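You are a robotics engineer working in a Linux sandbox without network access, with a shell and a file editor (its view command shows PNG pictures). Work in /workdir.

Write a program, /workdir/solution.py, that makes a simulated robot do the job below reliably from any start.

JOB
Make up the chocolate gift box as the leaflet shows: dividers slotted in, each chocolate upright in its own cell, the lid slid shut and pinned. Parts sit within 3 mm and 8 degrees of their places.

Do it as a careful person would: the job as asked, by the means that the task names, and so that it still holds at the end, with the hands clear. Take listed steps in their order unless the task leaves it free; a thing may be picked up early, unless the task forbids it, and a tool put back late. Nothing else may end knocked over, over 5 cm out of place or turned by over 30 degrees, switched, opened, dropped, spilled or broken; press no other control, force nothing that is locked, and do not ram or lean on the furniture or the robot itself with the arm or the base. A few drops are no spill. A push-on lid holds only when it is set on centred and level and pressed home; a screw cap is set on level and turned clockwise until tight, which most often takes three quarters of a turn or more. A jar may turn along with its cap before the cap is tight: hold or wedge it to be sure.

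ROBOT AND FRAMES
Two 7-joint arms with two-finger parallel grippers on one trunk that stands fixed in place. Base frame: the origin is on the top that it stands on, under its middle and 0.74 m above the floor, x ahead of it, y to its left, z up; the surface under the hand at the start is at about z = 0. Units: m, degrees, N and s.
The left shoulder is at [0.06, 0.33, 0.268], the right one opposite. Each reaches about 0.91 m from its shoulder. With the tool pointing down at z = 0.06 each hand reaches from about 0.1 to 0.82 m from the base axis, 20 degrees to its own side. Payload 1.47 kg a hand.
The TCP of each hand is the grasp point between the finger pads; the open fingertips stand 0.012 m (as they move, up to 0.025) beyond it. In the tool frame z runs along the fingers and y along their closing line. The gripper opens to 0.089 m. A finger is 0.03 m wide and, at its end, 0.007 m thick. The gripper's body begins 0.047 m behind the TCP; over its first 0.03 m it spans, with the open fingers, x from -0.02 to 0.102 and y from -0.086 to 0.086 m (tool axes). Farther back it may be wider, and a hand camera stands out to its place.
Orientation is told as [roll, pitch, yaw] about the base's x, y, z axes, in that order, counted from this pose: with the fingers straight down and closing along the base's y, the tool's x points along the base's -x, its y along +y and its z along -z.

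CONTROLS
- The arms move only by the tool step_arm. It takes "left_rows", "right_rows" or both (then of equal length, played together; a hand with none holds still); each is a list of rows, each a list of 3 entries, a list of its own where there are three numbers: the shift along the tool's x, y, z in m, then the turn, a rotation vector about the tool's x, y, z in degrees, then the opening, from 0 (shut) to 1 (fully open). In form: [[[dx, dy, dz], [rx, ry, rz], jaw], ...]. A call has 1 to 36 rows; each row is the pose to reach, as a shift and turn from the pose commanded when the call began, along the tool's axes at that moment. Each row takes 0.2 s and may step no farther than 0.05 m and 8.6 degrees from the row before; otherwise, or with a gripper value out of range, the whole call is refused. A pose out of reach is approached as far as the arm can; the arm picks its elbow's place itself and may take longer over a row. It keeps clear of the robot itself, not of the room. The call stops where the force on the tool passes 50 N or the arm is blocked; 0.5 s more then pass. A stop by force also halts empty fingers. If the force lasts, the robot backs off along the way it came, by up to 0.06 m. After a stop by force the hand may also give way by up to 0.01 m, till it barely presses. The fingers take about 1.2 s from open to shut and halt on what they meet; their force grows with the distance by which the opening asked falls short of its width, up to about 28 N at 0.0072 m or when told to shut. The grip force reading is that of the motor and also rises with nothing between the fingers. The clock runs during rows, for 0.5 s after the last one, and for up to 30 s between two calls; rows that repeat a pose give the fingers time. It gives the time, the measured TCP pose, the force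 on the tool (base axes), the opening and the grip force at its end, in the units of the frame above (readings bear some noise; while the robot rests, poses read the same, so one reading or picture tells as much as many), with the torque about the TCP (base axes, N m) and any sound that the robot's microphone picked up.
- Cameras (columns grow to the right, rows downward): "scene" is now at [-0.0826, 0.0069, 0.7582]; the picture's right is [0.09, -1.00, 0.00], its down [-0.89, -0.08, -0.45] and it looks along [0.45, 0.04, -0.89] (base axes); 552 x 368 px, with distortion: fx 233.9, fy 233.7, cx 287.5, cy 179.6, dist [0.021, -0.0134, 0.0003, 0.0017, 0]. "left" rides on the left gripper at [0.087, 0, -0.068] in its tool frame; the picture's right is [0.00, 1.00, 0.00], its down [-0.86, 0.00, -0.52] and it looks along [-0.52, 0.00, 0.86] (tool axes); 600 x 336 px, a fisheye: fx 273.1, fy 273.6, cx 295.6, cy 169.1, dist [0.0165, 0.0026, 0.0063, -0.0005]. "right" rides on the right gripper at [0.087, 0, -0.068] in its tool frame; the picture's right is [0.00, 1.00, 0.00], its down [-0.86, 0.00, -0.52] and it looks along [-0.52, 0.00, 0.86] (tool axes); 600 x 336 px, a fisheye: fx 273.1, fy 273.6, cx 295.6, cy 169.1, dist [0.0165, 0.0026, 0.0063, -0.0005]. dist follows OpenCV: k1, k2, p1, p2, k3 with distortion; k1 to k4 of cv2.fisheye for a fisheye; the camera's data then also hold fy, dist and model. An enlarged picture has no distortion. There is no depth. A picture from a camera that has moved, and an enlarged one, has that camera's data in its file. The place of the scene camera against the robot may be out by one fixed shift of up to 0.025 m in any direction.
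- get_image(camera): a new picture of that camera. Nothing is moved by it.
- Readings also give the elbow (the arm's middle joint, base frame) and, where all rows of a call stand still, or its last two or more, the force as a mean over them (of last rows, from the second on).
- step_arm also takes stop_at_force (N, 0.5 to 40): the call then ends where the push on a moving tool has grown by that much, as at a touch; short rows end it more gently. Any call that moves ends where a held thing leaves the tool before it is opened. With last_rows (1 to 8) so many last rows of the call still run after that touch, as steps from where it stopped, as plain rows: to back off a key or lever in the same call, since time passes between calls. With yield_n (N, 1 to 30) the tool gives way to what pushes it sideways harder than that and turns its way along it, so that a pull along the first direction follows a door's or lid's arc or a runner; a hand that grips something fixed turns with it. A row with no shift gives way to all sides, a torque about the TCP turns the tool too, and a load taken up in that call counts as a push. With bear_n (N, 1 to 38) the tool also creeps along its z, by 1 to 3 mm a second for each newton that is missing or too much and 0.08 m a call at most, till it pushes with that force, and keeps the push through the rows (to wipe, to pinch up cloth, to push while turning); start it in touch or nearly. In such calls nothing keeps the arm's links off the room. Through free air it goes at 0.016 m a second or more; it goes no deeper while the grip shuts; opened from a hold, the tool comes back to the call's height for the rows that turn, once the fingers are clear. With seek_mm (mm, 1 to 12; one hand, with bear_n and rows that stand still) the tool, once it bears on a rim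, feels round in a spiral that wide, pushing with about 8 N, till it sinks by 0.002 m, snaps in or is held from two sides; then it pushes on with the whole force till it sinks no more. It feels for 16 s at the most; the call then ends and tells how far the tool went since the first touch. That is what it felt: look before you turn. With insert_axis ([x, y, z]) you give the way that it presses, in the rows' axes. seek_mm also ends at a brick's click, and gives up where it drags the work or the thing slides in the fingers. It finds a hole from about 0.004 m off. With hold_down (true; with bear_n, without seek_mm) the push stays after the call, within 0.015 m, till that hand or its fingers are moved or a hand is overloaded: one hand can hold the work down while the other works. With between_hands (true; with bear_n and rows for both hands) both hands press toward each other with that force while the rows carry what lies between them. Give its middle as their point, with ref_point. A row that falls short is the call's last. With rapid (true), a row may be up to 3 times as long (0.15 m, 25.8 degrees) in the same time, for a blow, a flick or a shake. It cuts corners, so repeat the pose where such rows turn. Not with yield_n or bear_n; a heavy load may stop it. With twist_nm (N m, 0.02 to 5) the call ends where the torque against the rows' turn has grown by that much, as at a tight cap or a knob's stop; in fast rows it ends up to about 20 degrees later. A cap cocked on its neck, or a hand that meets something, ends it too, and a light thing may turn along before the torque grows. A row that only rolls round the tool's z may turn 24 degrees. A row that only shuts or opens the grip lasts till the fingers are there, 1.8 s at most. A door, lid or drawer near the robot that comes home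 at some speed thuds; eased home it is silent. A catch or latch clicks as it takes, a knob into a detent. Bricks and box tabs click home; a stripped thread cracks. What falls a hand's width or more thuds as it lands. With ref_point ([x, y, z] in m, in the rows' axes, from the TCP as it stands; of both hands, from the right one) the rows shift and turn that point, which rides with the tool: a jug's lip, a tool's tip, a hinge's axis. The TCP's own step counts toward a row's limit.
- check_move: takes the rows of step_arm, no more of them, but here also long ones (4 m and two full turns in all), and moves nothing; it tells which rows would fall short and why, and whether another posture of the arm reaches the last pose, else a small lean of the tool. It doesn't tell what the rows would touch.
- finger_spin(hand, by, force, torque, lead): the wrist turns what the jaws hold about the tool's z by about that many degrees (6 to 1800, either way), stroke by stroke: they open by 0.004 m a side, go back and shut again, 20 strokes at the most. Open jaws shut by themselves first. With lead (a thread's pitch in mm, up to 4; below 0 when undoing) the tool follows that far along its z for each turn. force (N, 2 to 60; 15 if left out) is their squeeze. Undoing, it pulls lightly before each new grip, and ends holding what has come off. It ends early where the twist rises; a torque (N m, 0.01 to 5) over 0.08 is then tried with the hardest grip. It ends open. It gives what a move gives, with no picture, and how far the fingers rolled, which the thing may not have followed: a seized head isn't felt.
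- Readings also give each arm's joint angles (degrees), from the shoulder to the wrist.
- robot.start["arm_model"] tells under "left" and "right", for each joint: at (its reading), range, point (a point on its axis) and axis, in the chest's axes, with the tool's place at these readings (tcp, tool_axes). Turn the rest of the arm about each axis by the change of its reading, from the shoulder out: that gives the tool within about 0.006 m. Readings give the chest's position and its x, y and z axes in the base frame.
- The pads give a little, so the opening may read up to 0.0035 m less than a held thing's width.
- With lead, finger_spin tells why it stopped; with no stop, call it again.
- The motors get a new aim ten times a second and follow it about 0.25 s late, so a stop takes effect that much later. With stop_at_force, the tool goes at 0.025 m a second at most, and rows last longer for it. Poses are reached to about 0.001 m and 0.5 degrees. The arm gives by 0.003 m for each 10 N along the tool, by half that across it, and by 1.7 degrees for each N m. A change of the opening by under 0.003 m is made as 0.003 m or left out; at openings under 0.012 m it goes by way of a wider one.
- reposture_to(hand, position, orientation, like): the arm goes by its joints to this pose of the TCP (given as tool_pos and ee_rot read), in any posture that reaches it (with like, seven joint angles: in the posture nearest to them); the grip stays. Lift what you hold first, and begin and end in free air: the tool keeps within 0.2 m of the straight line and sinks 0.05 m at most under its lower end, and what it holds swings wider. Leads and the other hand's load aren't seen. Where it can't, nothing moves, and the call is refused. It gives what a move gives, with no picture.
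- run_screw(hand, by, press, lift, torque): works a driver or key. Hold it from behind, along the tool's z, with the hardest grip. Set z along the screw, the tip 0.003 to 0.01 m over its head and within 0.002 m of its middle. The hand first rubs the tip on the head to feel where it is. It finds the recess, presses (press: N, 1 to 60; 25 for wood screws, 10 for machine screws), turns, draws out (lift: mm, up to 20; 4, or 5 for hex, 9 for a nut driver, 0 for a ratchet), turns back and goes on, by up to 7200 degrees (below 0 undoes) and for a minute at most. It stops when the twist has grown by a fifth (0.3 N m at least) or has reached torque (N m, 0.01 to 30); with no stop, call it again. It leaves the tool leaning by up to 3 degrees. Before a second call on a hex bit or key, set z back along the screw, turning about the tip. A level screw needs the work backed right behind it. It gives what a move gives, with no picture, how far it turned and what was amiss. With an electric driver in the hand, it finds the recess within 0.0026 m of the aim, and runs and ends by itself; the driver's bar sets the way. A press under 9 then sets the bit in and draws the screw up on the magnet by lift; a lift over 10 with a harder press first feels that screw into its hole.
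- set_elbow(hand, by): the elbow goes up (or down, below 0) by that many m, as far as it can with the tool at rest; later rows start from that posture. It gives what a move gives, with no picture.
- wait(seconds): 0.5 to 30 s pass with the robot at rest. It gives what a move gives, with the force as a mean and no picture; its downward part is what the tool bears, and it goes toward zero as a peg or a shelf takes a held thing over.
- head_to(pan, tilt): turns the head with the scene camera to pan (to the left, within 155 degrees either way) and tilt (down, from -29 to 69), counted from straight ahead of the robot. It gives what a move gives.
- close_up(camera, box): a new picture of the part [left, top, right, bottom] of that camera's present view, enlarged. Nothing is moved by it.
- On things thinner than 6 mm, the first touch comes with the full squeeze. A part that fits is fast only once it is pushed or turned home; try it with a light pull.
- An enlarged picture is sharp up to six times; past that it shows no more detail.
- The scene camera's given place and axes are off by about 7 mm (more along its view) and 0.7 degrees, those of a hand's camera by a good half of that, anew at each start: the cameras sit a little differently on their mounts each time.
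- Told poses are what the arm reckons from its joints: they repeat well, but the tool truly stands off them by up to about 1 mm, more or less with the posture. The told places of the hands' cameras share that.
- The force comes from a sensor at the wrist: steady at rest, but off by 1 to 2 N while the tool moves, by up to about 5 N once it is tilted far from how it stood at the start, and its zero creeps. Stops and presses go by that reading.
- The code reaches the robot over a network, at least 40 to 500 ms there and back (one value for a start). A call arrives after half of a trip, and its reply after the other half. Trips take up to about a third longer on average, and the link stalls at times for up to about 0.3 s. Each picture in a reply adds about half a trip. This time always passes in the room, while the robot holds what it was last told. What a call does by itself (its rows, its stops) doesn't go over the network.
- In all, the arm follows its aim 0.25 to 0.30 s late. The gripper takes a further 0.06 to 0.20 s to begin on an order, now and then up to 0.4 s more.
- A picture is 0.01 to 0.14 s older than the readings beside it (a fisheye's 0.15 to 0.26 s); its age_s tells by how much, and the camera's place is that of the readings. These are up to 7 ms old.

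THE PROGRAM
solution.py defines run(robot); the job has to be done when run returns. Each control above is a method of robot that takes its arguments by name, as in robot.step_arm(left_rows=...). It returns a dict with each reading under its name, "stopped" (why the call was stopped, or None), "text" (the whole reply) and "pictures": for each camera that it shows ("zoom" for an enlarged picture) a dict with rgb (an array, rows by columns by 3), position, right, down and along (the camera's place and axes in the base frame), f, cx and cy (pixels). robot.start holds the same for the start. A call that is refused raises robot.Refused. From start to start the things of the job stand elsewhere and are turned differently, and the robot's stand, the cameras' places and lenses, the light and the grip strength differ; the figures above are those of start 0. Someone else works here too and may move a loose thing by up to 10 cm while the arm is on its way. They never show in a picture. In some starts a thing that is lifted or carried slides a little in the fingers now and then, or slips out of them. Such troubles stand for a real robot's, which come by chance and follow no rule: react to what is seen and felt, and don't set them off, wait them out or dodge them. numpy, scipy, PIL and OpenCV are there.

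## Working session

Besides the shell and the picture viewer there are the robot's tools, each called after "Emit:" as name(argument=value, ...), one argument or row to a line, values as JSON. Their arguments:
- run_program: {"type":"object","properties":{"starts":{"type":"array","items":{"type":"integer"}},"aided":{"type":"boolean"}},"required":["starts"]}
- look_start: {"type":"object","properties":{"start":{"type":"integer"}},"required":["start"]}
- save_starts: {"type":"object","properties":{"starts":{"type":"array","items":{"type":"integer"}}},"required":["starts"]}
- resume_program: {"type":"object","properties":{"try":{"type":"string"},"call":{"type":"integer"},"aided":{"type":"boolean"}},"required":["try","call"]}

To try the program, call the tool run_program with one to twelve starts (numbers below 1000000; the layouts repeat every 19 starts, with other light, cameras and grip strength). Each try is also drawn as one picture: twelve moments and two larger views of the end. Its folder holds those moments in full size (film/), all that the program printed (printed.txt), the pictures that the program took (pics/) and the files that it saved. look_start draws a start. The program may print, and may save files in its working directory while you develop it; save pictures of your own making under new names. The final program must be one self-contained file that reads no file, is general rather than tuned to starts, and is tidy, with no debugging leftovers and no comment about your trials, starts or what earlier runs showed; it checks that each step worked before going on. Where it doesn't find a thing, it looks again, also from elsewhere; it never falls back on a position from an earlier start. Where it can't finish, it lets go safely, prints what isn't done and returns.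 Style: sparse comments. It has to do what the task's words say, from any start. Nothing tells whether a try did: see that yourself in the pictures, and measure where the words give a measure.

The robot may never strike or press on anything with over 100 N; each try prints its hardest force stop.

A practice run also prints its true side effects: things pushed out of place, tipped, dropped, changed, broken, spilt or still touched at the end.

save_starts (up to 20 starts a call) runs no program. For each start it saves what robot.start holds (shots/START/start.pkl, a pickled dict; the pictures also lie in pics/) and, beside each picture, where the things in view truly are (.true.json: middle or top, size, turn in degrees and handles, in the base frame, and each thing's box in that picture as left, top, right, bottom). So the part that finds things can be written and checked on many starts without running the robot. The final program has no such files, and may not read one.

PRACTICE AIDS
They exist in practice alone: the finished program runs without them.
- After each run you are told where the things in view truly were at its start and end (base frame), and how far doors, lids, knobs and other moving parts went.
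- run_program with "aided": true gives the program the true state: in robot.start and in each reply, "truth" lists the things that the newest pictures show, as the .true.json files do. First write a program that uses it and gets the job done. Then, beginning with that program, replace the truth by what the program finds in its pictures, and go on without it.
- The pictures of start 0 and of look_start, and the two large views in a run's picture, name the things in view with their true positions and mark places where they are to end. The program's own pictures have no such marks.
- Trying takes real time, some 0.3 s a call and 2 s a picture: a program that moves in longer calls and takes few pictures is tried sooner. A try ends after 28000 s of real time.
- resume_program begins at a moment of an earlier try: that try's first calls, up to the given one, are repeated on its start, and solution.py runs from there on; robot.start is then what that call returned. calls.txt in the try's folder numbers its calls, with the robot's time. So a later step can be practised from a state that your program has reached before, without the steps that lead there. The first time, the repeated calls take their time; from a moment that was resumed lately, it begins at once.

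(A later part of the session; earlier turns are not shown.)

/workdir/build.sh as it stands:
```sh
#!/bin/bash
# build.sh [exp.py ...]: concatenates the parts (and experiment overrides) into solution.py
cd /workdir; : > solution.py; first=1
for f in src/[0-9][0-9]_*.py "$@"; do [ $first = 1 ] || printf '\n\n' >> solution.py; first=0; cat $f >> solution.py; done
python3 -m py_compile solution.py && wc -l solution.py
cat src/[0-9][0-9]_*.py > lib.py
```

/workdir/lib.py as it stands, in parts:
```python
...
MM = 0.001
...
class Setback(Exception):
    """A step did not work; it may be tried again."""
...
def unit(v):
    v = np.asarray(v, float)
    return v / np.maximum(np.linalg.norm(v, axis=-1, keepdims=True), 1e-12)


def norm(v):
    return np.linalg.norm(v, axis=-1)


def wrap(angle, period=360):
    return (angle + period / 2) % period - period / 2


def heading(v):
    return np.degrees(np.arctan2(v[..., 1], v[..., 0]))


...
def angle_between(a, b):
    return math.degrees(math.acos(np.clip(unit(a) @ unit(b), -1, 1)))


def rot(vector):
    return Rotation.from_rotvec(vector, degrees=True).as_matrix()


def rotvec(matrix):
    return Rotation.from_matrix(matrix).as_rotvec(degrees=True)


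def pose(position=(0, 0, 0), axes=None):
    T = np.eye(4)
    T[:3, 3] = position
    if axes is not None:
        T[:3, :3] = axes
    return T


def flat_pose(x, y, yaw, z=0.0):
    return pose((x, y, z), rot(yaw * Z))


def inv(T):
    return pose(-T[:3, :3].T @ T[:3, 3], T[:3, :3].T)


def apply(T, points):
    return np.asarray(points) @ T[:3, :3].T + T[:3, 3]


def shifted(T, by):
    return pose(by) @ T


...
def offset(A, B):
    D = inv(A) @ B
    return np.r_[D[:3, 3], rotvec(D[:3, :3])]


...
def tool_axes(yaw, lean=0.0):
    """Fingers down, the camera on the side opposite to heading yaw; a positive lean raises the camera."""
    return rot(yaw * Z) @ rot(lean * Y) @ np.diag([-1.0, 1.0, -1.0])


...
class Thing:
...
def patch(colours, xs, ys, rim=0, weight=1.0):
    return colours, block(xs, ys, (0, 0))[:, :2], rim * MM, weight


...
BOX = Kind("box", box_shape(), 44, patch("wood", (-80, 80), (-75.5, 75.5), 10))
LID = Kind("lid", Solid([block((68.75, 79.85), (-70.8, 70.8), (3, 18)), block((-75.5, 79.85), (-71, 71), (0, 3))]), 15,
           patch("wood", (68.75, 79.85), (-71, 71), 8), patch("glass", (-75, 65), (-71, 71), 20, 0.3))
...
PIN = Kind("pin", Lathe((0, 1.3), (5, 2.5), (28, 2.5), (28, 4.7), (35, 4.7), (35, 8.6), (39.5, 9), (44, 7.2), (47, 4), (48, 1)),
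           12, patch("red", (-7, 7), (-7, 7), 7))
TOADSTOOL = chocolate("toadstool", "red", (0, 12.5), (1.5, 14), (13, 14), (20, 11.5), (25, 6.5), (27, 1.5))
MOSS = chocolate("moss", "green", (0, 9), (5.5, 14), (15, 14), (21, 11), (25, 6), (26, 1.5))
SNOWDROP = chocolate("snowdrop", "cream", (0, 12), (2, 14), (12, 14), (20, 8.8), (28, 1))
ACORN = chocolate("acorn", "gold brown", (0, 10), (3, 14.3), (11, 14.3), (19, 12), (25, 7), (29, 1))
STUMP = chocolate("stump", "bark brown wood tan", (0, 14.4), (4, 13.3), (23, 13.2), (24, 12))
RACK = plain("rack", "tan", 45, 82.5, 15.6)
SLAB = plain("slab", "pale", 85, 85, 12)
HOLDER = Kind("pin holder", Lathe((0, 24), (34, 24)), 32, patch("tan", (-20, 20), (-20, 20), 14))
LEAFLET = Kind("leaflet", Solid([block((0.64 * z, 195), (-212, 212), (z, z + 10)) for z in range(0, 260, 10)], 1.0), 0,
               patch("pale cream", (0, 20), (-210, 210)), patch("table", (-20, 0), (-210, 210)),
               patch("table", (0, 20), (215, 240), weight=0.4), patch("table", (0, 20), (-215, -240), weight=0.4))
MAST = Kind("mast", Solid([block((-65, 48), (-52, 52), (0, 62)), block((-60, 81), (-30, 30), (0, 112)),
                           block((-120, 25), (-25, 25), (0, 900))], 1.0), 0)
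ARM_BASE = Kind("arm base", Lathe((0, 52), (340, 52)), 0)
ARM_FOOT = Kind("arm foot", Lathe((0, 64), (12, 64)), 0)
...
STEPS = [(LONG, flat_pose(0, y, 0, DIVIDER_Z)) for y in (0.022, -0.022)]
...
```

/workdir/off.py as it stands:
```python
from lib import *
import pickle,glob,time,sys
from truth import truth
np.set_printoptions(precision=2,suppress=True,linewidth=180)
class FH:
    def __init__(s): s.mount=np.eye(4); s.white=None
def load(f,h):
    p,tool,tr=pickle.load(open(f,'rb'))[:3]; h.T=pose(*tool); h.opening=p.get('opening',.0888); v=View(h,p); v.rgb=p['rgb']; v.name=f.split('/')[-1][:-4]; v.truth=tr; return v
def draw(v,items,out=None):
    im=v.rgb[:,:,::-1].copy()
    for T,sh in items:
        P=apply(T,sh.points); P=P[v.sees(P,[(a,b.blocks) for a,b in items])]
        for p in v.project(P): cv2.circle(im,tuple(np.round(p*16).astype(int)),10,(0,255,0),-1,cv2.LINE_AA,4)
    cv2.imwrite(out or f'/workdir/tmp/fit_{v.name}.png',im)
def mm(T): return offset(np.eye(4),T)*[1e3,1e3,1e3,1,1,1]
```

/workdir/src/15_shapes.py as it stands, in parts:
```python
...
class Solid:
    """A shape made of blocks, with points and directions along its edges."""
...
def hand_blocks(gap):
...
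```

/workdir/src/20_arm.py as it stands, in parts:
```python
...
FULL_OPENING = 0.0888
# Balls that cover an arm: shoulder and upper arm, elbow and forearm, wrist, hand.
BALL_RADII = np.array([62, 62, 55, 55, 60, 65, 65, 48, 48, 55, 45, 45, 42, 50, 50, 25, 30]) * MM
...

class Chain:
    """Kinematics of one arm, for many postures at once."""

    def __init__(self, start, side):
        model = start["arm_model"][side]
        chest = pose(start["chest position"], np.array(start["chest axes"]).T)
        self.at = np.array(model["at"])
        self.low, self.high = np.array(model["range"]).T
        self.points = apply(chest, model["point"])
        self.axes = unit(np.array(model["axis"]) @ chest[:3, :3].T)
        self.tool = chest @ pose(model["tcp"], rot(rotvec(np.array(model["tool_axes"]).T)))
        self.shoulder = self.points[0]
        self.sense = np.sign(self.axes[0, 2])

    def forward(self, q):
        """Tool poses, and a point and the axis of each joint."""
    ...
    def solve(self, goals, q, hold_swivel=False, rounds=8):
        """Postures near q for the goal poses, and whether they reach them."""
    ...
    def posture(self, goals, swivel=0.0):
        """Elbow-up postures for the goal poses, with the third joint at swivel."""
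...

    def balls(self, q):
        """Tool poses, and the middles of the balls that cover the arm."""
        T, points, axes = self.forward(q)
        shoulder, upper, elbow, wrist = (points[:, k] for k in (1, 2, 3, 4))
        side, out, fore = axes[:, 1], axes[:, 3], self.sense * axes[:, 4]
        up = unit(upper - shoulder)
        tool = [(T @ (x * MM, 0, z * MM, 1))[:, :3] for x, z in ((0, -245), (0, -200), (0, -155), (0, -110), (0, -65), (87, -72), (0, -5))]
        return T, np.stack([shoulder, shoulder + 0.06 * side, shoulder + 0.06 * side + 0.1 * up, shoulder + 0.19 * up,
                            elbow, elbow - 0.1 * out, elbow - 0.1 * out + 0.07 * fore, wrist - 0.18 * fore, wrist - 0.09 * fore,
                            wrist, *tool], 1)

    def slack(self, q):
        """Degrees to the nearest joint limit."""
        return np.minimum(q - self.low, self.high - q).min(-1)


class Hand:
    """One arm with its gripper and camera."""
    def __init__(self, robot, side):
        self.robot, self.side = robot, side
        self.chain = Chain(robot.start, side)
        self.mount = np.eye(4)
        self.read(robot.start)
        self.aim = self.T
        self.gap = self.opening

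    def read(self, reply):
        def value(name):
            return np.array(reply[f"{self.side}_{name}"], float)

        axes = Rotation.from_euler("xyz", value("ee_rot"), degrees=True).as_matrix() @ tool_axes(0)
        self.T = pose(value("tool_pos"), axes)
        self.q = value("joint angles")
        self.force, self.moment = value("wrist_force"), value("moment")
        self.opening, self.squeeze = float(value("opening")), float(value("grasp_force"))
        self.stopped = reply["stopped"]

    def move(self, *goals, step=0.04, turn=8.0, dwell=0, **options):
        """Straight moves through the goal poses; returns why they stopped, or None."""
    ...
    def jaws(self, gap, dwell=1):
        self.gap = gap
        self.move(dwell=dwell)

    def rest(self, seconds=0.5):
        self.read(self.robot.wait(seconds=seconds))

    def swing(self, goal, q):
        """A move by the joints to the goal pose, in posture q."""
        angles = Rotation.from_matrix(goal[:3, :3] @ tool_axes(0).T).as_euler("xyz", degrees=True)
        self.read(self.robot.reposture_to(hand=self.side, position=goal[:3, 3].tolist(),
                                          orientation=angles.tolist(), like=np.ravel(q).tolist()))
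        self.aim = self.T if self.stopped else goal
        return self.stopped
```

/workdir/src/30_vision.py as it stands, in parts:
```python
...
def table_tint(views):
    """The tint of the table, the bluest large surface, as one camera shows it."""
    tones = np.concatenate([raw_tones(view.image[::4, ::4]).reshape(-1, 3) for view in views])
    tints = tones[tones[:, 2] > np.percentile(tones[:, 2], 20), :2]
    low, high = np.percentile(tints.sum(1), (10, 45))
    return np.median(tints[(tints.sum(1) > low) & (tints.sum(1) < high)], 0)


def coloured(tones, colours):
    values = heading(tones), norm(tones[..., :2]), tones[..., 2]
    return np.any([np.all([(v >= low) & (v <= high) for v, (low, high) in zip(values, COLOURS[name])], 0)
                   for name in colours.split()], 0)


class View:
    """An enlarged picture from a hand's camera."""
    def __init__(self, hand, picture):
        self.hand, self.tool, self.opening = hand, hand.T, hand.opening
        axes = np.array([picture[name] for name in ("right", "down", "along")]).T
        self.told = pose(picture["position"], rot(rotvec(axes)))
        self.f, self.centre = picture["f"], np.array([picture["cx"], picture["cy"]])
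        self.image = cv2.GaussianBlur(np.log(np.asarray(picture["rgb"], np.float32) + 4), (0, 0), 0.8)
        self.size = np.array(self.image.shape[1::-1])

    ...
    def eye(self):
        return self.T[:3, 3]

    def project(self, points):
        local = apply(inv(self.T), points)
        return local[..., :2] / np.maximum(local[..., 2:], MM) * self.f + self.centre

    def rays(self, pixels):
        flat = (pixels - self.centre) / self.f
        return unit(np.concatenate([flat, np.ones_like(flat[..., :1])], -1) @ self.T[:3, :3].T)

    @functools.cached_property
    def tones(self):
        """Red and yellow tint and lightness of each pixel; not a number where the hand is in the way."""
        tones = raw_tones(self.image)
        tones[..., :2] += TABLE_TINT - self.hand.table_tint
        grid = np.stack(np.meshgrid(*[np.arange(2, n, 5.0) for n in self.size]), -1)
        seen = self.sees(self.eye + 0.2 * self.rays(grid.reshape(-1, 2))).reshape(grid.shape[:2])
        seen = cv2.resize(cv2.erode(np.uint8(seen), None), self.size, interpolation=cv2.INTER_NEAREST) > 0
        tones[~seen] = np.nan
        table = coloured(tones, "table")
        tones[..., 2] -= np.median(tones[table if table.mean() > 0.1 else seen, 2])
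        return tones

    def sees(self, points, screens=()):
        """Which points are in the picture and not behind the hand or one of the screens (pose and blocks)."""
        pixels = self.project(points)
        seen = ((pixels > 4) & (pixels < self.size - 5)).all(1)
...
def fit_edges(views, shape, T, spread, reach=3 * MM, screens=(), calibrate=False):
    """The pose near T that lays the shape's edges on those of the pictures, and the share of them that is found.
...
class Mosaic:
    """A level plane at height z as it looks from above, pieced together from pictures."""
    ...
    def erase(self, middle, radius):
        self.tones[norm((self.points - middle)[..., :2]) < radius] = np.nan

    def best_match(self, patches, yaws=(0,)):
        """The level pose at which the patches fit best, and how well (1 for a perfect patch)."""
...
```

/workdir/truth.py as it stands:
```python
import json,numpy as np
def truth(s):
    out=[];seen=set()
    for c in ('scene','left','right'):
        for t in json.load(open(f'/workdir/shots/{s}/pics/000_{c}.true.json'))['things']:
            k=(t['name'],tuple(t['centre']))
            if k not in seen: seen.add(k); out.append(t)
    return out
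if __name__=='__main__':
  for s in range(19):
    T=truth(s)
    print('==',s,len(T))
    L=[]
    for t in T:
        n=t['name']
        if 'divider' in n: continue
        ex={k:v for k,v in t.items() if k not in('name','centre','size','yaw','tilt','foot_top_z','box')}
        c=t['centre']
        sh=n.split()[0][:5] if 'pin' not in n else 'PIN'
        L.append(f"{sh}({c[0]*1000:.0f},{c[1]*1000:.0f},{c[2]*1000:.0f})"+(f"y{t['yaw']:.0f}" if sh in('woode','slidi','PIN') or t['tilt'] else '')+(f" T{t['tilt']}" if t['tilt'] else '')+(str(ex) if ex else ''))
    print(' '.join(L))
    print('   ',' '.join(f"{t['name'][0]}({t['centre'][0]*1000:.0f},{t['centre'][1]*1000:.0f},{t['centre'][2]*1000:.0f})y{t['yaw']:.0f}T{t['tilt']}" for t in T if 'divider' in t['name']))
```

View /workdir/tmp/a.png

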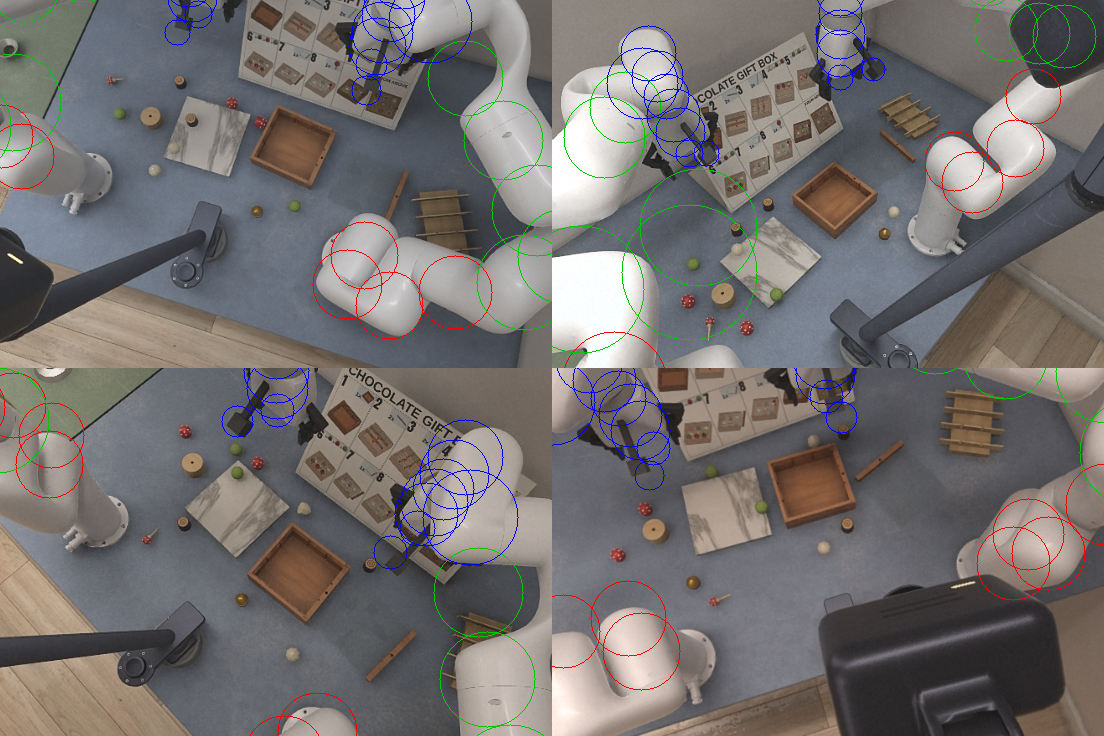

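```bash
cd /workdir && python3 - <<'E'
s=open('src/20_arm.py').read()
a=s.index('    def balls('); b=s.index('    def slack')
s=s[:a]+'''    def balls(self, q):
        """Tool poses, and the middles of the balls that cover the arm."""
        T, points, axes = self.forward(q)
        shoulder, elbow, wrist = points[:, 1], points[:, 3], points[:, 4]
        _, side, up, out, fore, cuff, _ = self.sense * axes.swapaxes(0, 1)
        upper = [shoulder, shoulder + 0.06 * side, shoulder + 0.06 * side + 0.1 * up, shoulder + 0.19 * up]
        lower = [elbow, elbow - 0.1 * out, elbow - 0.1 * out + 0.07 * fore, wrist - 0.18 * fore,
                 wrist - 0.08 * fore - 0.05 * cuff, wrist - 0.05 * cuff, wrist]
        hand = [T[:, :3, 3] - back * T[:, :3, 2] for back in (0.245, 0.2, 0.155, 0.11, 0.06, 0.005)]
        return T, np.stack([*upper, *lower, *hand, T[:, :3, 3] + T[:, :3, :3] @ self.camera[:3, 3]], 1)

'''+s[b:]
a=s.index('# Balls that'); b=s.index('class Chain')
s=s[:a]+'''# Balls that cover an arm, from the shoulder to the camera.
BALL_RADII = np.array([60, 60, 55, 52, 60, 65, 65, 48, 45, 50, 50, 45, 42, 40, 50, 70, 40, 25]) * MM
UPPER_ARM, FOREARM, LOWER_ARM, WRIST = slice(0, 4), slice(4, 9), slice(4, 14), slice(9, 14)


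'''+s[b:]
s=s.replace('''        self.shoulder = self.points[0]
''','''        self.camera = inv(tool_pose(start, side)) @ camera_pose(start["pictures"][side])
        self.shoulder = self.points[0]
''')
s=s.replace('''class Chain:''','''def tool_pose(reply, side):
    axes = Rotation.from_euler("xyz", reply[f"{side}_ee_rot"], degrees=True).as_matrix() @ tool_axes(0)
    return pose(reply[f"{side}_tool_pos"], axes)


def camera_pose(picture):
    axes = np.array([picture[name] for name in ("right", "down", "along")]).T
    return pose(picture["position"], rot(rotvec(axes)))


class Chain:''')
s=s.replace('''        axes = Rotation.from_euler("xyz", value("ee_rot"), degrees=True).as_matrix() @ tool_axes(0)
        self.T = pose(value("tool_pos"), axes)
''','''        self.T = tool_pose(reply, self.side)
''')
s=s.replace('''        self.mount = np.eye(4)
''','''        self.mount, self.table_tint = np.eye(4), None
        self.load = None
''')
s+='''
    def picture(self, direction=Z, spread=35.0):
        """An enlarged picture of all within spread degrees of a direction in the camera's axes."""
        lens = self.robot.start["pictures"][self.side]
        height, width = np.shape(lens["rgb"])[:2]
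        middle = np.array([lens["cx"], lens["cy"]]) + lens["f"] * math.radians(angle_between(direction, Z)) * unit(direction[:2])
        half = np.array([max(50, lens["f"] * math.radians(spread)), 5])
        box = np.clip([middle - half, middle + half], 0, (width - 1, height - 1)).round().astype(int)
        return View(self, self.robot.close_up(camera=self.side, box=box.ravel().tolist())["pictures"]["zoom"])

    def picture_of(self, target, radius):
        direction = apply(inv(self.T @ self.chain.camera @ self.mount), target)
        return self.picture(direction, math.degrees(math.atan2(radius, norm(direction))))
'''
open('src/20_arm.py','w').write(s)
s=open('src/30_vision.py').read()
s=s.replace('''        axes = np.array([picture[name] for name in ("right", "down", "along")]).T
        self.told = pose(picture["position"], rot(rotvec(axes)))
''','''        self.told = camera_pose(picture)
''')
open('src/30_vision.py','w').write(s)
s=open('src/15_shapes.py').read()
s+='''

@functools.cache
def hand_points(gap):
    """Points on the outside of the fingers, and of the rest of the hand."""
    blocks = hand_blocks(gap)
    slim = blocks[:, 1, 2] > 0
    return Solid(blocks[slim], 7 * MM).points, Solid(blocks[~slim], 20 * MM).points[::2]
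'''
open('src/15_shapes.py','w').write(s)
E
cat > src/40_plan.py <<'E'
# ---------------------------------------------------------------- moving about

ALL_ROUND = unit([v for v in itertools.product((-1, 0, 1), (-1, 0, 1), (-1, 0)) if any(v)])
TUCKED = np.array([0, -28, 0, 140, 0, 68, 0.0])


class Room:
    """What is known to stand where, as a map of heights with a cell for each mm."""

    CORNER, CELLS = np.array([-0.6, -1.3]), (1700, 2600)

    def __init__(self, hands):
        self.fixtures = [Thing(MAST, pose())]
        self.fixtures += [Thing(kind, pose(hand.chain.shoulder * (1, 1, 0))) for hand in hands for kind in (ARM_BASE, ARM_FOOT)]
        self.things = []
        self.low, self.high = np.array([-0.06, -1.0]), np.array([0.95, 1.0])
        self.maps = {}

    def all(self, *kinds):
        return [thing for thing in self.things if thing.kind in kinds]

    def cells(self, points):
        return np.clip(np.round((points[..., :2] - self.CORNER) / MM), 0, np.subtract(self.CELLS, 1)).astype(np.int32)

    def heights(self, margin, without):
        things = [thing for thing in self.fixtures + self.things if thing not in without]
        key = margin, self.low.tobytes(), self.high.tobytes(), *(thing.T.tobytes() for thing in things)
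        if key not in self.maps:
            # Walls to the right of the table and behind it; what has not been seen may be tall.
            heights = np.full(self.CELLS, 0 if self.things else 270, np.int16)
            (_, right), (far, left) = self.cells(self.low), self.cells(self.high)
            heights[:, left + 30:] = 270
            heights[:, :right + 10] = heights[far - 10:] = 2000
            hulls = [apply(thing.T, hull) for thing in things for hull in thing.shape.hulls]
            for hull in sorted(hulls, key=lambda hull: hull[:, 2].max()):
                outline, top = cv2.convexHull(self.cells(hull)[:, ::-1].copy()), round(hull[:, 2].max() / MM)
                cv2.polylines(cv2.fillConvexPoly(heights, outline, top), [outline], True, top, max(1, round(2 * margin / MM)))
            self.maps = dict([*self.maps.items()][-7:] + [(key, heights)])
        return self.maps[key]

    def headroom(self, points, margin=0.0, without=()):
        """How far each point is above whatever stands within margin of it."""
        cells = self.cells(points)
        return points[..., 2] - self.heights(margin, without)[cells[..., 0], cells[..., 1]] * MM


def carried(poses, points):
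    """The points of the tool's frame at each of the tool poses."""
    return points @ poses[:, :3, :3].transpose(0, 2, 1) + poses[:, None, :3, 3]


class Mover:
    """Moves one arm at a time, clear of the room and of the other arm."""

    def __init__(self, robot):
        self.robot = robot
        self.hands = self.right, self.left = Hand(robot, "right"), Hand(robot, "left")
        self.room = Room(self.hands)

    def other(self, hand):
        return self.left if hand is self.right else self.right

    def hands_for(self, point):
        return sorted(self.hands, key=lambda hand: abs(norm((point - hand.chain.shoulder)[:2]) - 0.35))

    def hand_clear(self, poses, gap, margin=12 * MM, above=12 * MM, without=()):
        fingers, body = hand_points(round(gap, 3))
        clear = self.room.headroom(carried(poses, fingers), margin, without).min(1) > above
        clear[clear] = self.room.headroom(carried(poses[clear], body), max(margin, 6 * MM), without).min(1) > max(above, 5 * MM)
        return clear

    def arm_clear(self, hand, q, other_q):
        T, balls = hand.chain.balls(q)
        skin = balls[:, LOWER_ARM, None] + (BALL_RADII[LOWER_ARM, None, None] + 10 * MM) * ALL_ROUND
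        clear = self.room.headroom(skin).min((1, 2)) > 0
        others = self.other(hand).chain.balls(other_q)[1]
        for a, b, theirs, margin in ((slice(None), slice(None), others, 0.025), (slice(9, None), UPPER_ARM, balls, 0.01),
                                     (slice(-1, None), FOREARM, balls, 0.02)):
            gaps = norm(balls[:, a, None] - theirs[:, None, b]) - BALL_RADII[a, None] - BALL_RADII[b]
            clear &= gaps.min((1, 2)) > margin
        return clear

    def postures(self, hand, poses, other_q=None):
        """For each tool pose a posture with the arm clear, or NaN."""
        other_q = self.parking(self.other(hand)) if other_q is None else other_q
        postures = np.full((len(poses), 7), np.nan)
        for swivel in (0, 30, -30, 60, -60):
            todo = np.flatnonzero(np.isnan(postures[:, 0]))
            if len(todo):
                q, good = hand.chain.posture(poses[todo], swivel)
                good &= (hand.chain.slack(q) > 8) & (abs(q[:, 5]) > 12) & (q[:, 3] > 35) & self.arm_clear(hand, q, other_q)
                postures[todo[good]] = q[good]
        return postures

    def ranked(self, hand, poses, costs=0.0):
        """The numbers and postures of the poses that can be reached, the cheapest and nearest first."""
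        postures = self.postures(hand, poses)
        costs = costs + (abs(postures - hand.q) * (1, 1, 1, 1, 1, 1, 0.5)).max(1) / 90 + abs(postures[:, 2]) / 60
        return [(k, postures[k]) for k in np.argsort(costs) if np.isfinite(costs[k])]

    def parking(self, hand):
        """The folded posture that is turned farthest out of the way."""
        q = np.tile(TUCKED, (10, 1))
        q[:, 0] = np.arange(-80, 20, 10)
        balls = hand.chain.balls(q)[1][:, LOWER_ARM.start:]
        free = (balls[..., 1] - BALL_RADII[LOWER_ARM.start:]).min(1) > self.room.low[1] + 0.045
        return q[free.argmax() if free.any() else -1]

    def way_clear(self, hand, a, b):
        count = max(2, math.ceil(abs(b - a).max() / 2.5))
        q = a + np.linspace(0, 1, count + 1)[1:-1, None] * (b - a)
        T = hand.chain.forward(q)[0]
        clear = self.arm_clear(hand, q, self.other(hand).q) & self.hand_clear(T, hand.gap, 6 * MM, 8 * MM)
        if hand.load:
            clear &= self.room.headroom(carried(T @ hand.load.T, hand.load.shape.points), 6 * MM).min(1) > 8 * MM
        return clear.all()

    def route(self, hand, q):
        """Postures by way of which the arm gets to q, or None."""
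        def stages(q):
            lifted, reached = hand.chain.solve([shifted(hand.chain.forward(q)[0][0], up * Z) for up in (0.06, 0.16)], q)
            tucked = np.r_[q[0] + q[2], TUCKED[1:6], q[6]]
            return [*lifted[reached & (hand.chain.slack(lifted) > 3)], tucked]

        stops = [hand.q, *stages(hand.q), *stages(q)[::-1], q]
        clear = functools.cache(lambda i, j: self.way_clear(hand, stops[i], stops[j]))
        for count in range(5):
            for via in itertools.combinations(range(1, len(stops) - 1), count):
                if all(clear(i, j) for i, j in itertools.pairwise((0, *via, len(stops) - 1))):
                    return [stops[k] for k in via] + [q]
        return None

    def follow(self, hand, goal, q):
        """Takes the hand through free air to the goal; tells whether it got there."""
        route = self.route(hand, q)
        if route is None:
            return False
        try:
            for stop in route:
                if hand.swing(goal if stop is q else hand.chain.forward(stop)[0][0], stop):
                    raise Setback(f"the {hand.side} arm met something on its way")
        except self.robot.Refused:
            return False
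        return norm(offset(goal, hand.T)[:3]) < 5 * MM

    def park(self, hand):
        q = self.parking(hand)
        if abs(hand.q - q)[[1, 3, 5]].max() > 8 or abs((hand.q - q)[[0, 2]].sum()) > 8:
            q[6] = np.clip(hand.q[6], -150, 150)
            self.follow(hand, hand.chain.forward(q)[0][0], q)

    def travel(self, hand, goal, q):
        self.park(self.other(hand))
        return self.follow(hand, goal, q)

    def reach(self, hand, poses, costs=0.0):
        """Takes the hand to the best of the poses; returns its number."""
        poses = np.array(poses)
        free = np.flatnonzero(self.hand_clear(poses, hand.gap))
        for k, q in self.ranked(hand, poses[free], (costs + np.zeros(len(poses)))[free])[:8]:
            if self.travel(hand, poses[free[k]], q):
                return free[k]
        raise Setback(f"the {hand.side} hand finds no free way")

    def look(self, hand, target, radius, distance, slants=(0,), sides=range(0, 360, 15), cost=None):
        """A picture of all within radius of the target, from one of the sides and slants from the vertical."""
        poses, costs = [], []
        upright = angle_between(hand.chain.camera[:3, 2], Z)
        for (rank, slant), side, extra in itertools.product(enumerate(slants), sides, (0, 0.05)):
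            camera = pose(axes=tool_axes(side + 180, upright - slant)) @ hand.chain.camera
            camera[:3, 3] = target - (distance + extra) * camera[:3, 2]
            poses.append(camera @ inv(hand.chain.camera))
            costs.append(rank + 20 * extra + (cost(camera[:3, 3]) if cost else 0))
        if hand.gap < FULL_OPENING and not hand.load:
            hand.jaws(FULL_OPENING)
        self.reach(hand, poses, np.array(costs))
        hand.rest()
        return hand.picture_of(target, radius)
E
cat > src/50_find.py <<'E'
# ---------------------------------------------------------------- finding things

ON_TABLE = (0.01, 0.01, 0.5 * MM, 0.1, 0.1, 3)


class Finder(Mover):
    """Finds the things with the hands' cameras."""

    def __init__(self, robot):
        super().__init__(robot)
        self.box = None
        self.surveys = 0

    def overview(self, hand, x, y, side, spread):
        self.look_from_above(hand, x, y, side)
        return hand.picture(np.array([0, -0.13, 1]), spread)

    def look_from_above(self, hand, x, y, side):
        upright = angle_between(hand.chain.camera[:3, 2], Z)
        poses = []
        for dx, turn in itertools.product((0, 0.04, -0.04, 0.08), (0, 20, -20, 180)):
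            camera = pose(axes=tool_axes(side + turn + 180, upright)) @ hand.chain.camera
            camera[:3, 3] = x + dx, y, 0.46
            poses.append(camera @ inv(hand.chain.camera))
        self.reach(hand, poses, 2.0 * np.arange(len(poses)))
        hand.rest()

    def find_table(self):
        """Finds the table's edges and colour, each arm keeping to its own side."""
        views = []
        for hand in self.hands:
            hand.move(shifted(hand.aim, max(0.0, 0.34 - hand.aim[2, 3]) * Z))
        for hand in self.hands:
            goal = pose(hand.chain.shoulder + (0.24, 0, 0.09), tool_axes(90 * hand.chain.sense, 31))
            if not self.follow(hand, goal, hand.chain.posture(goal)[0][0]):
                raise Setback("the arms cannot get to look at the table")
            hand.rest()
            hand.table_tint = table_tint([hand.picture(Z, 35)])
            views.append(hand.picture(np.array([0, -0.13, 1]), 55))
        mosaic = Mosaic(views, 0, self.room.low, self.room.high, 5 * MM)
        table = np.float32(coloured(mosaic.tones, "table"))
        _, labels, stats, _ = cv2.connectedComponentsWithStats(np.uint8(cv2.blur(table, (7, 7)) > 0.5))
        large = 1 + np.flatnonzero(stats[1:, cv2.CC_STAT_AREA] > 0.15 * stats[1:, cv2.CC_STAT_AREA].max())
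        low, high = np.percentile(mosaic.points[np.isin(labels, large), :2], (0.2, 99.8), axis=0)
        self.room.low, self.room.high = low, high

    def spot(self, views, kind, yaws=(0,), near=None, without=()):
        """The thing of this kind that the pictures show best, and how well it matches."""
        low, high = (self.room.low, self.room.high) if near is None else (near[:2] - 0.25, near[:2] + 0.25)
        T, _ = Mosaic(views, kind.z, low, high, 4 * MM, without).best_match(kind.patches, yaws)
        size = norm(kind.shape.points[:, :2]).max() + 0.03
        mosaic = Mosaic(views, kind.z, T[:2, 3] - size, T[:2, 3] + size, size / 130, without)
        T, score = mosaic.best_match(kind.patches, heading(T[:3, 0]) + np.arange(-3, 4) if len(yaws) > 1 else yaws)
        return Thing(kind, T), score

    def box_in(self, view, near, spread=ON_TABLE):
        """The box's pose from one picture taken from above."""
        box, score = self.spot([view], BOX, range(0, 180, 5), near)
        fits = [fit_edges([view], BOX.shape, box.T @ flat_pose(0, 0, turn), spread) for turn in (0, 90, 180, 270)]
        T, share = max(fits, key=lambda fit: fit[1])
        note("box_in", round(score, 2), [round(f[1], 2) for f in fits])
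        if score < 0.5 or share < 0.3:
            raise Setback("the box is not where it was")
        return T

    def calibrate(self, hand):
        """Finds how the hand's camera sits on its mount, from pictures of the box from all sides."""
        away = heading(self.box.middle - hand.chain.shoulder)
        turns = (-120, 0, 120) if hand.q[6] * hand.chain.sense > 0 else (120, 0, -120)
        hand.mount = np.eye(4)
        views = [self.look(hand, self.box.middle, 0.135, 0.3, (0, 10), away + turn + np.array([0, -10, 10])) for turn in turns]
        seen = [self.box_in(view, self.box.middle, (0.01, 0.01, 0.01, 0.3, 0.3, 3)) for view in views]
        T = flat_pose(*np.mean(seen, 0)[:2, 3], heading(np.mean(seen, 0)[:3, 0]))
        hand.mount = pose(np.mean([(T - P)[:3, 3] @ view.T[:3, :3] for view, P in zip(views, seen)], 0))
        T, _ = fit_edges(views, BOX.shape, T, ON_TABLE, calibrate=True)
        views += [self.look(hand, self.box.middle, 0.11, 0.22, (35, 25), away + turn + np.array([0, -20, 20])) for turn in turns[::-1]]
        T, share = fit_edges(views, BOX.shape, flat_pose(*T[:2, 3], heading(T[:3, 0])), ON_TABLE, calibrate=True)
        note("cal", hand.side, mm(hand.mount), mm(T), round(share, 2))
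        if share < 0.4:
            raise Setback(f"the {hand.side} camera's pictures of the box disagree")
        self.box.T = T

    def survey(self, wanted):
        """Looks over the whole table, each time from other places, and notes where the wanted kinds of things are."""
        room = self.room
        dx, dy = ((0, 0), (0.06, 0.06), (-0.05, -0.05))[self.surveys % 3]
        self.surveys += 1
        ys = np.linspace(room.low[1] + 0.25, room.high[1] - 0.25, 4) + dy
        x = np.clip(room.high[0] - 0.44, 0.24, 0.32) + dx
        self.views = [self.overview(hand, x, ys[k], -90 * hand.chain.sense, 37)
                      for hand, k in ((self.right, 0), (self.right, 1), (self.left, 3), (self.left, 2))]
        self.take_stock(wanted)

    def take_stock(self, wanted):
        room, views, things = self.room, self.views, []
        searches = {BOX: range(0, 180, 5), LEAFLET: range(-60, 61, 3), RACK: range(0, 180, 5), LID: range(0, 360, 4),
                    SLAB: range(0, 90, 5), HOLDER: (0,)}
        for kind, yaws in searches.items():
            thing, score = self.spot(views, kind, yaws, without=[t for t in things if t.kind is not LID])
            note(kind.name, round(score, 2), mm(thing.T)[[0, 1, 5]])
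            if score > 0.45 * sum(patch[3] for patch in kind.patches):
                things.append(thing)
        mosaic = Mosaic(views, 18 * MM, room.low + 0.01, room.high - 0.02, 2 * MM,
                        [t for t in things + room.fixtures if t.kind not in (LID, SLAB)])
        for kind in (MOSS, TOADSTOOL, PIN, ACORN, SNOWDROP, STUMP):
            for _ in range(wanted.count(kind)):
                T, score = mosaic.best_match(kind.patches)
                note(kind.name, round(score, 2), mm(T)[[0, 1]])
                if score > 0.25:
                    things.append(Thing(kind, T))
                    mosaic.erase(T[:3, 3], 19 * MM)
        room.things = things
        if not self.box:
            self.box = things[0]
        things[0] = self.box
E
cat > src/dbg0.py <<'E'
import time, pickle
np.set_printoptions(precision=2, suppress=True, linewidth=200)
_log = open('log.txt', 'w', buffering=1); _t0 = time.time(); SPY = None
def note(*a): _log.write('%4.0f %4.0f ' % (SPY.last['time_s'] if SPY else 0, time.time() - _t0) + ' '.join(str(x) for x in a) + '\n')
def mm(T): return offset(np.eye(4), T) * [1e3, 1e3, 1e3, 1, 1, 1]
class Spy:
    def __init__(s, robot):
        global SPY
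        s.r = robot; s.start = robot.start; s.Refused = robot.Refused; s.truth = robot.start.get('truth'); s.last = robot.start; SPY = s; s.n = 0
    def __getattr__(s, n):
        def f(**k):
            try: r = getattr(s.r, n)(**k)
            except s.Refused as e:
                note('REFUSED', n, str(e)[:200], k.get('hand'), np.array(k.get('position', 0)), np.array(k.get('like', 0))); raise
            s.n += 1
            if 'time_s' in r: s.last = r
            if r.get('truth'): s.truth = r['truth']
            if r.get('stopped'): note('  stop', n, s.n, r['stopped'][:150])
            return r
        return f
_picture = Hand.picture; _count = itertools.count()
def picture(h, *a):
    v = _picture(h, *a); v.number = next(_count)
    rgb = np.uint8(np.clip(np.round(v.rgb), 0, 255))
    pickle.dump(dict(jpg=cv2.imencode('.png', rgb[:, :, ::-1], [cv2.IMWRITE_PNG_COMPRESSION, 1])[1], told=v.told, f=v.f, centre=v.centre, tool=v.tool, opening=v.opening, side=h.side,
                     mount=h.mount, tint=h.table_tint, truth=SPY.truth, call=SPY.n, tag=TAG[0]), open('v%03d.pkl' % v.number, 'wb'))
    return v
Hand.picture = picture; TAG = ['']
_init = View.__init__
def init(v, hand, p): _init(v, hand, p); v.rgb = np.asarray(p['rgb'])
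View.__init__ = init
E
cat > src/e5.py <<'E'
def run(robot):
    job = Finder(Spy(robot)); wanted = [k for k, _ in STEPS]
    job.find_table(); note('table', job.room.low, job.room.high)
    job.survey(wanted)
    job.calibrate(job.left); job.calibrate(job.right); job.take_stock(wanted)
    for t in job.room.all(RACK, LID):
        TAG[0] = (t.kind.name, t.middle); job.look(job.right, t.middle, .14, .3, (0, 10, 20))
    for t in sorted(job.room.all(MOSS, TOADSTOOL, PIN, ACORN, SNOWDROP, STUMP), key=lambda t: t.T[1, 3]):
        c = t.T[:3, 3] + 0.016 * Z; TAG[0] = (t.kind.name, c)
        for hand in job.hands_for(c):
            eyes = []
            def cost(eye):
                d = unit(eye - c); s = np.arange(0.02, 0.15, 0.008)[:, None]
                front = job.room.headroom(c - 0.012 * Z + s * d, 0.012, [t]).min() < 0
                B = c + 0.016 * Z - s * d; B = B[B[:, 2] > 0.0]; B[:, 2] += 0.013
                back = len(B) and job.room.headroom(B, 0.012, [t]).min() < 0
                return 6 * front + 2 * back + sum(10 * (abs(wrap(heading(eye - c) - heading(e - c), 180)) < 55) for e in eyes)
            try:
                for k in range(2): eyes.append(job.look(hand, c, .04, .21, (55, 45, 31, 15), cost=cost).eye)
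                break
            except Setback as e: note('setback', t.kind.name, e)
    note('end')
E
./build.sh src/dbg0.py src/e5.py; df -h /workdir | tail -1; du -sh runs
```

```text
990 solution.py
/dev/vda        252G  2.1G   80G   3% /
566M	runs
```

Emit:
run_program(
  starts=[4,14],
  aided=true,
)

```text
start 4: the program crashed; ended at 65 s after 41 calls; force stops 0; side effects: none; picture: runs/009_start4/film.png
truly, at the start (base frame, m): wooden chocolate box middle [0.185, -0.104, 0.023], turned -88.0 degrees; long divider middle [0.116, -0.513, 0.019], turned -103.0 degrees; long divider middle [0.157, -0.522, 0.019], turned -103.0 degrees; short divider middle [0.198, -0.532, 0.019], turned -103.0 degrees; short divider middle [0.239, -0.541, 0.019], turned -103.0 degrees; moss chocolate middle [0.257, 0.198, 0.013], turned 136.0 degrees; toadstool chocolate middle [0.06, -0.08, 0.014], turned -132.0 degrees; stump chocolate middle [0.305, -0.023, 0.012], turned -11.0 degrees; snowdrop chocolate middle [0.32, 0.05, 0.011], turned -46.0 degrees; acorn chocolate middle [0.077, 0.046, 0.013], turned -85.0 degrees; moss chocolate middle [0.206, 0.153, 0.025], turned 111.0 degrees; toadstool chocolate middle [0.082, 0.095, 0.013], turned -83.0 degrees; stump chocolate middle [0.116, 0.237, 0.012], turned 151.0 degrees; snowdrop chocolate middle [0.068, -0.204, 0.014], turned 30.0 degrees; sliding lid middle [0.228, -0.306, 0.009], turned -89.0 degrees; toadstool lock pin middle [0.016, 0.189, 0.006], turned -143.0 degrees
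truly, at the end (base frame, m): wooden chocolate box middle [0.185, -0.104, 0.023], turned -88.0 degrees; long divider middle [0.116, -0.513, 0.019], turned -103.0 degrees; long divider middle [0.157, -0.522, 0.019], turned -103.0 degrees; short divider middle [0.198, -0.532, 0.019], turned -103.0 degrees; short divider middle [0.239, -0.541, 0.019], turned -103.0 degrees; moss chocolate middle [0.257, 0.198, 0.013], turned 136.0 degrees; toadstool chocolate middle [0.06, -0.08, 0.014], turned -132.0 degrees; stump chocolate middle [0.305, -0.023, 0.012], turned -11.0 degrees; snowdrop chocolate middle [0.32, 0.05, 0.011], turned -46.0 degrees; acorn chocolate middle [0.077, 0.046, 0.013], turned -85.0 degrees; moss chocolate middle [0.206, 0.153, 0.025], turned 111.0 degrees; toadstool chocolate middle [0.082, 0.095, 0.013], turned -83.0 degrees; stump chocolate middle [0.116, 0.237, 0.012], turned 151.0 degrees; snowdrop chocolate middle [0.068, -0.204, 0.014], turned 30.0 degrees; sliding lid middle [0.228, -0.306, 0.009], turned -89.0 degrees; toadstool lock pin middle [0.016, 0.189, 0.006], turned -143.0 degrees
Traceback (most recent call last):
  File "solution.py", line 973, in run
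    job.calibrate(job.left); job.calibrate(job.right); job.take_stock(wanted)
                             ~~~~~~~~~~~~~^^^^^^^^^^^
  File "solution.py", line 889, in calibrate
    views = [self.look(hand, self.box.middle, 0.135, 0.3, (0, 10), away + turn + np.array([0, -10, 10])) for turn in turns]
             ~~~~~~~~~^^^^^^^^^^^^^^^^^^^^^^^^^^^^^^^^^^^^^^^^^^^^^^^^^^^^^^^^^^^^^^^^^^^^^^^^^^^^^^^^^^
  File "solution.py", line 814, in look
    self.reach(hand, poses, np.array(costs))
    ~~~~~~~~~~^^^^^^^^^^^^^^^^^^^^^^^^^^^^^^
  File "solution.py", line 801, in reach
    raise Setback(f"the {hand.side} hand finds no free way")
<run_path>.Setback: the right hand finds no free way

start 14: the program crashed; ended at 17 s after 10 calls; force stops 0; side effects: none; picture: runs/009_start14/film.png
truly, at the start (base frame, m): wooden chocolate box middle [0.347, 0.057, 0.023], turned -91.0 degrees; long divider middle [0.325, -0.32, 0.019], turned -110.0 degrees; long divider middle [0.364, -0.334, 0.019], turned -110.0 degrees; short divider middle [0.404, -0.348, 0.019], turned -110.0 degrees; short divider middle [0.443, -0.362, 0.019], turned -110.0 degrees; moss chocolate middle [0.309, 0.425, 0.014], turned 93.0 degrees; toadstool chocolate middle [0.469, 0.052, 0.014], turned 30.0 degrees; stump chocolate middle [0.264, 0.403, 0.012], turned 1.0 degrees; snowdrop chocolate middle [0.474, 0.166, 0.014], turned 179.0 degrees; acorn chocolate middle [0.312, 0.212, 0.027], turned -135.0 degrees; moss chocolate middle [0.462, 0.249, 0.013], turned -86.0 degrees; toadstool chocolate middle [0.37, 0.507, 0.014], turned 141.0 degrees; stump chocolate middle [0.231, 0.1, 0.012], turned -175.0 degrees; snowdrop chocolate middle [0.229, 0.233, 0.011], turned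 41.0 degrees; sliding lid middle [0.392, -0.13, 0.009], turned -78.0 degrees; toadstool lock pin middle [0.185, 0.39, 0.006], turned 16.0 degrees
truly, at the end (base frame, m): wooden chocolate box middle [0.347, 0.057, 0.023], turned -91.0 degrees; long divider middle [0.325, -0.32, 0.019], turned -110.0 degrees; long divider middle [0.364, -0.334, 0.019], turned -110.0 degrees; short divider middle [0.404, -0.348, 0.019], turned -110.0 degrees; short divider middle [0.443, -0.362, 0.019], turned -110.0 degrees; moss chocolate middle [0.309, 0.425, 0.014], turned 93.0 degrees; toadstool chocolate middle [0.469, 0.052, 0.014], turned 30.0 degrees; stump chocolate middle [0.264, 0.403, 0.012], turned 1.0 degrees; snowdrop chocolate middle [0.474, 0.166, 0.014], turned 179.0 degrees; acorn chocolate middle [0.312, 0.212, 0.027], turned -135.0 degrees; moss chocolate middle [0.462, 0.249, 0.013], turned -86.0 degrees; toadstool chocolate middle [0.37, 0.507, 0.014], turned 141.0 degrees; stump chocolate middle [0.231, 0.1, 0.012], turned -175.0 degrees; snowdrop chocolate middle [0.229, 0.233, 0.011], turned 41.0 degrees; sliding lid middle [0.392, -0.13, 0.009], turned -78.0 degrees; toadstool lock pin middle [0.185, 0.39, 0.006], turned 16.0 degrees
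Traceback (most recent call last):
  File "solution.py", line 972, in run
    job.survey(wanted)
    ~~~~~~~~~~^^^^^^^^
  File "solution.py", line 908, in survey
    self.views = [self.overview(hand, x, ys[k], -90 * hand.chain.sense, 37)
                  ~~~~~~~~~~~~~^^^^^^^^^^^^^^^^^^^^^^^^^^^^^^^^^^^^^^^^^^^^
  File "solution.py", line 833, in overview
    self.look_from_above(hand, x, y, side)
    ~~~~~~~~~~~~~~~~~~~~^^^^^^^^^^^^^^^^^^
  File "solution.py", line 843, in look_from_above
    self.reach(hand, poses, 2.0 * np.arange(len(poses)))
    ~~~~~~~~~~^^^^^^^^^^^^^^^^^^^^^^^^^^^^^^^^^^^^^^^^^^
  File "solution.py", line 801, in reach
    raise Setback(f"the {hand.side} hand finds no free way")
<run_path>.Setback: the right hand finds no free way
```

```bash
cd /workdir && cat runs/009_start4/log.txt runs/009_start14/log.txt; cat >> off.py <<'E'
import lib
def note(*a): print(*a)
lib.note=note; lib.mm=mm
HANDS={}
def loadv(f,own=True):
    d=pickle.load(open(f,'rb')); h=FH() if own else HANDS.setdefault((f.rsplit('/',1)[0],d['side']),FH())
    h.T=d['tool']; h.opening=d['opening']; h.mount=d['mount']; h.table_tint=d['tint']; h.side=d['side']; T=d['told']
    rgb=cv2.imdecode(d['jpg'],1)[:,:,::-1]
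    v=View(h,dict(rgb=rgb,position=T[:3,3],right=T[:3,0],down=T[:3,1],along=T[:3,2],f=d['f'],cx=d['centre'][0],cy=d['centre'][1]))
    v.rgb=rgb; v.name=f.split('/')[-1][:-4]; v.truth=d['truth']; v.tag=d['tag']; v.call=d['call']; v.file=f; return v
class Fake:
    class Refused(Exception): pass
    def __init__(s,n): s.start=pickle.load(open(f'/workdir/shots/{n}/start.pkl','rb'))
E
python3 - <<'E'
from off import *
j=Finder(Fake(14)); j.room.low=np.array([-.05,-.56]); j.room.high=np.array([.74,.7])
h=j.right; print(j.parking(h),j.parking(j.left))
T=pose((.3,-.27,.357),tool_axes(90,31)); q,ok=h.chain.posture(T); print(q,ok,j.hand_clear(T[None],.0888))
T,balls=h.chain.balls(q)
skin = balls[:, LOWER_ARM, None] + (BALL_RADII[LOWER_ARM, None, None] + 10 * MM) * ALL_ROUND
print(j.room.headroom(skin).min(2)); print(balls[0].T)
for a,b in((slice(9, None), UPPER_ARM),(slice(-1,None),FOREARM)): print((norm(balls[:, a, None] - balls[:, None, b]) - BALL_RADII[a, None] - BALL_RADII[b]).min())
E
```

```text
  14   11 table [-0.06 -0.76] [0.6 0.5]
  30   24 box 0.91 [ 185.08 -108.     93.  ]
  30   25 leaflet 2.71 [ 362.45 -106.45   -5.  ]
  30   25 rack 0.84 [ 177.91 -531.05   77.  ]
  30   26 lid 1.1 [ 229.89 -308.    -90.  ]
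  30   27 slab 0.73 [197.16  81.16  -1.  ]
  30   27 pin holder 0.86 [199.17 231.17   0.  ]
  30   27 moss 0.89 [258. 202.]
  30   27 moss 0.89 [208. 154.]
  30   27 toadstool 0.88 [86. 90.]
  30   27 toadstool 0.85 [ 62. -82.]
  30   27 pin 0.7 [ 12. 202.]
  30   27 acorn 0.72 [84. 44.]
  30   27 snowdrop 0.9 [312.  48.]
  30   27 snowdrop 0.83 [  72. -208.]
  30   27 stump 0.85 [302. -26.]
  30   27 stump 0.74 [116. 238.]
  51   40 box_in 0.97 [np.float64(0.67), np.float64(0.38), np.float64(0.81), np.float64(0.36)]
  51   41 box_in 0.97 [np.float64(0.63), np.float64(0.25), np.float64(0.8), np.float64(0.39)]
  51   42 box_in 0.95 [np.float64(0.73), np.float64(0.34), np.float64(0.89), np.float64(0.26)]
  64   53 cal left [-0.64  2.24 -2.91  0.    0.    0.  ] [ 184.5  -104.38    1.03   -0.06    0.07  -87.2 ] 0.75
  17   16 table [-0.05 -0.54] [0.74 0.7 ]
[-20. -28.   0. 140.   0.  68.   0.] [-80. -28.   0. 140.   0.  68.   0.]
[[ 39.46 -32.93   0.   127.53 -24.3  104.92 127.21]] [ True] [ True]
[[ 0.2  -1.46  0.19  0.23  0.29  0.28  0.26  0.24  0.21  0.17]]
[[ 0.06  0.02 -0.02 -0.02 -0.03  0.03  0.09  0.1   0.21  0.27  0.24  0.3   0.3   0.3   0.3   0.3   0.3   0.3 ]
 [-0.33 -0.28 -0.32 -0.4  -0.4  -0.48 -0.44 -0.3  -0.27 -0.22 -0.18 -0.14 -0.17 -0.19 -0.21 -0.24 -0.27 -0.31]
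 [ 0.27  0.27  0.35  0.43  0.54  0.54  0.54  0.61  0.62  0.61  0.59  0.57  0.53  0.49  0.45  0.41  0.36  0.46]]
0.16256396351032576
0.11940931667401426
```

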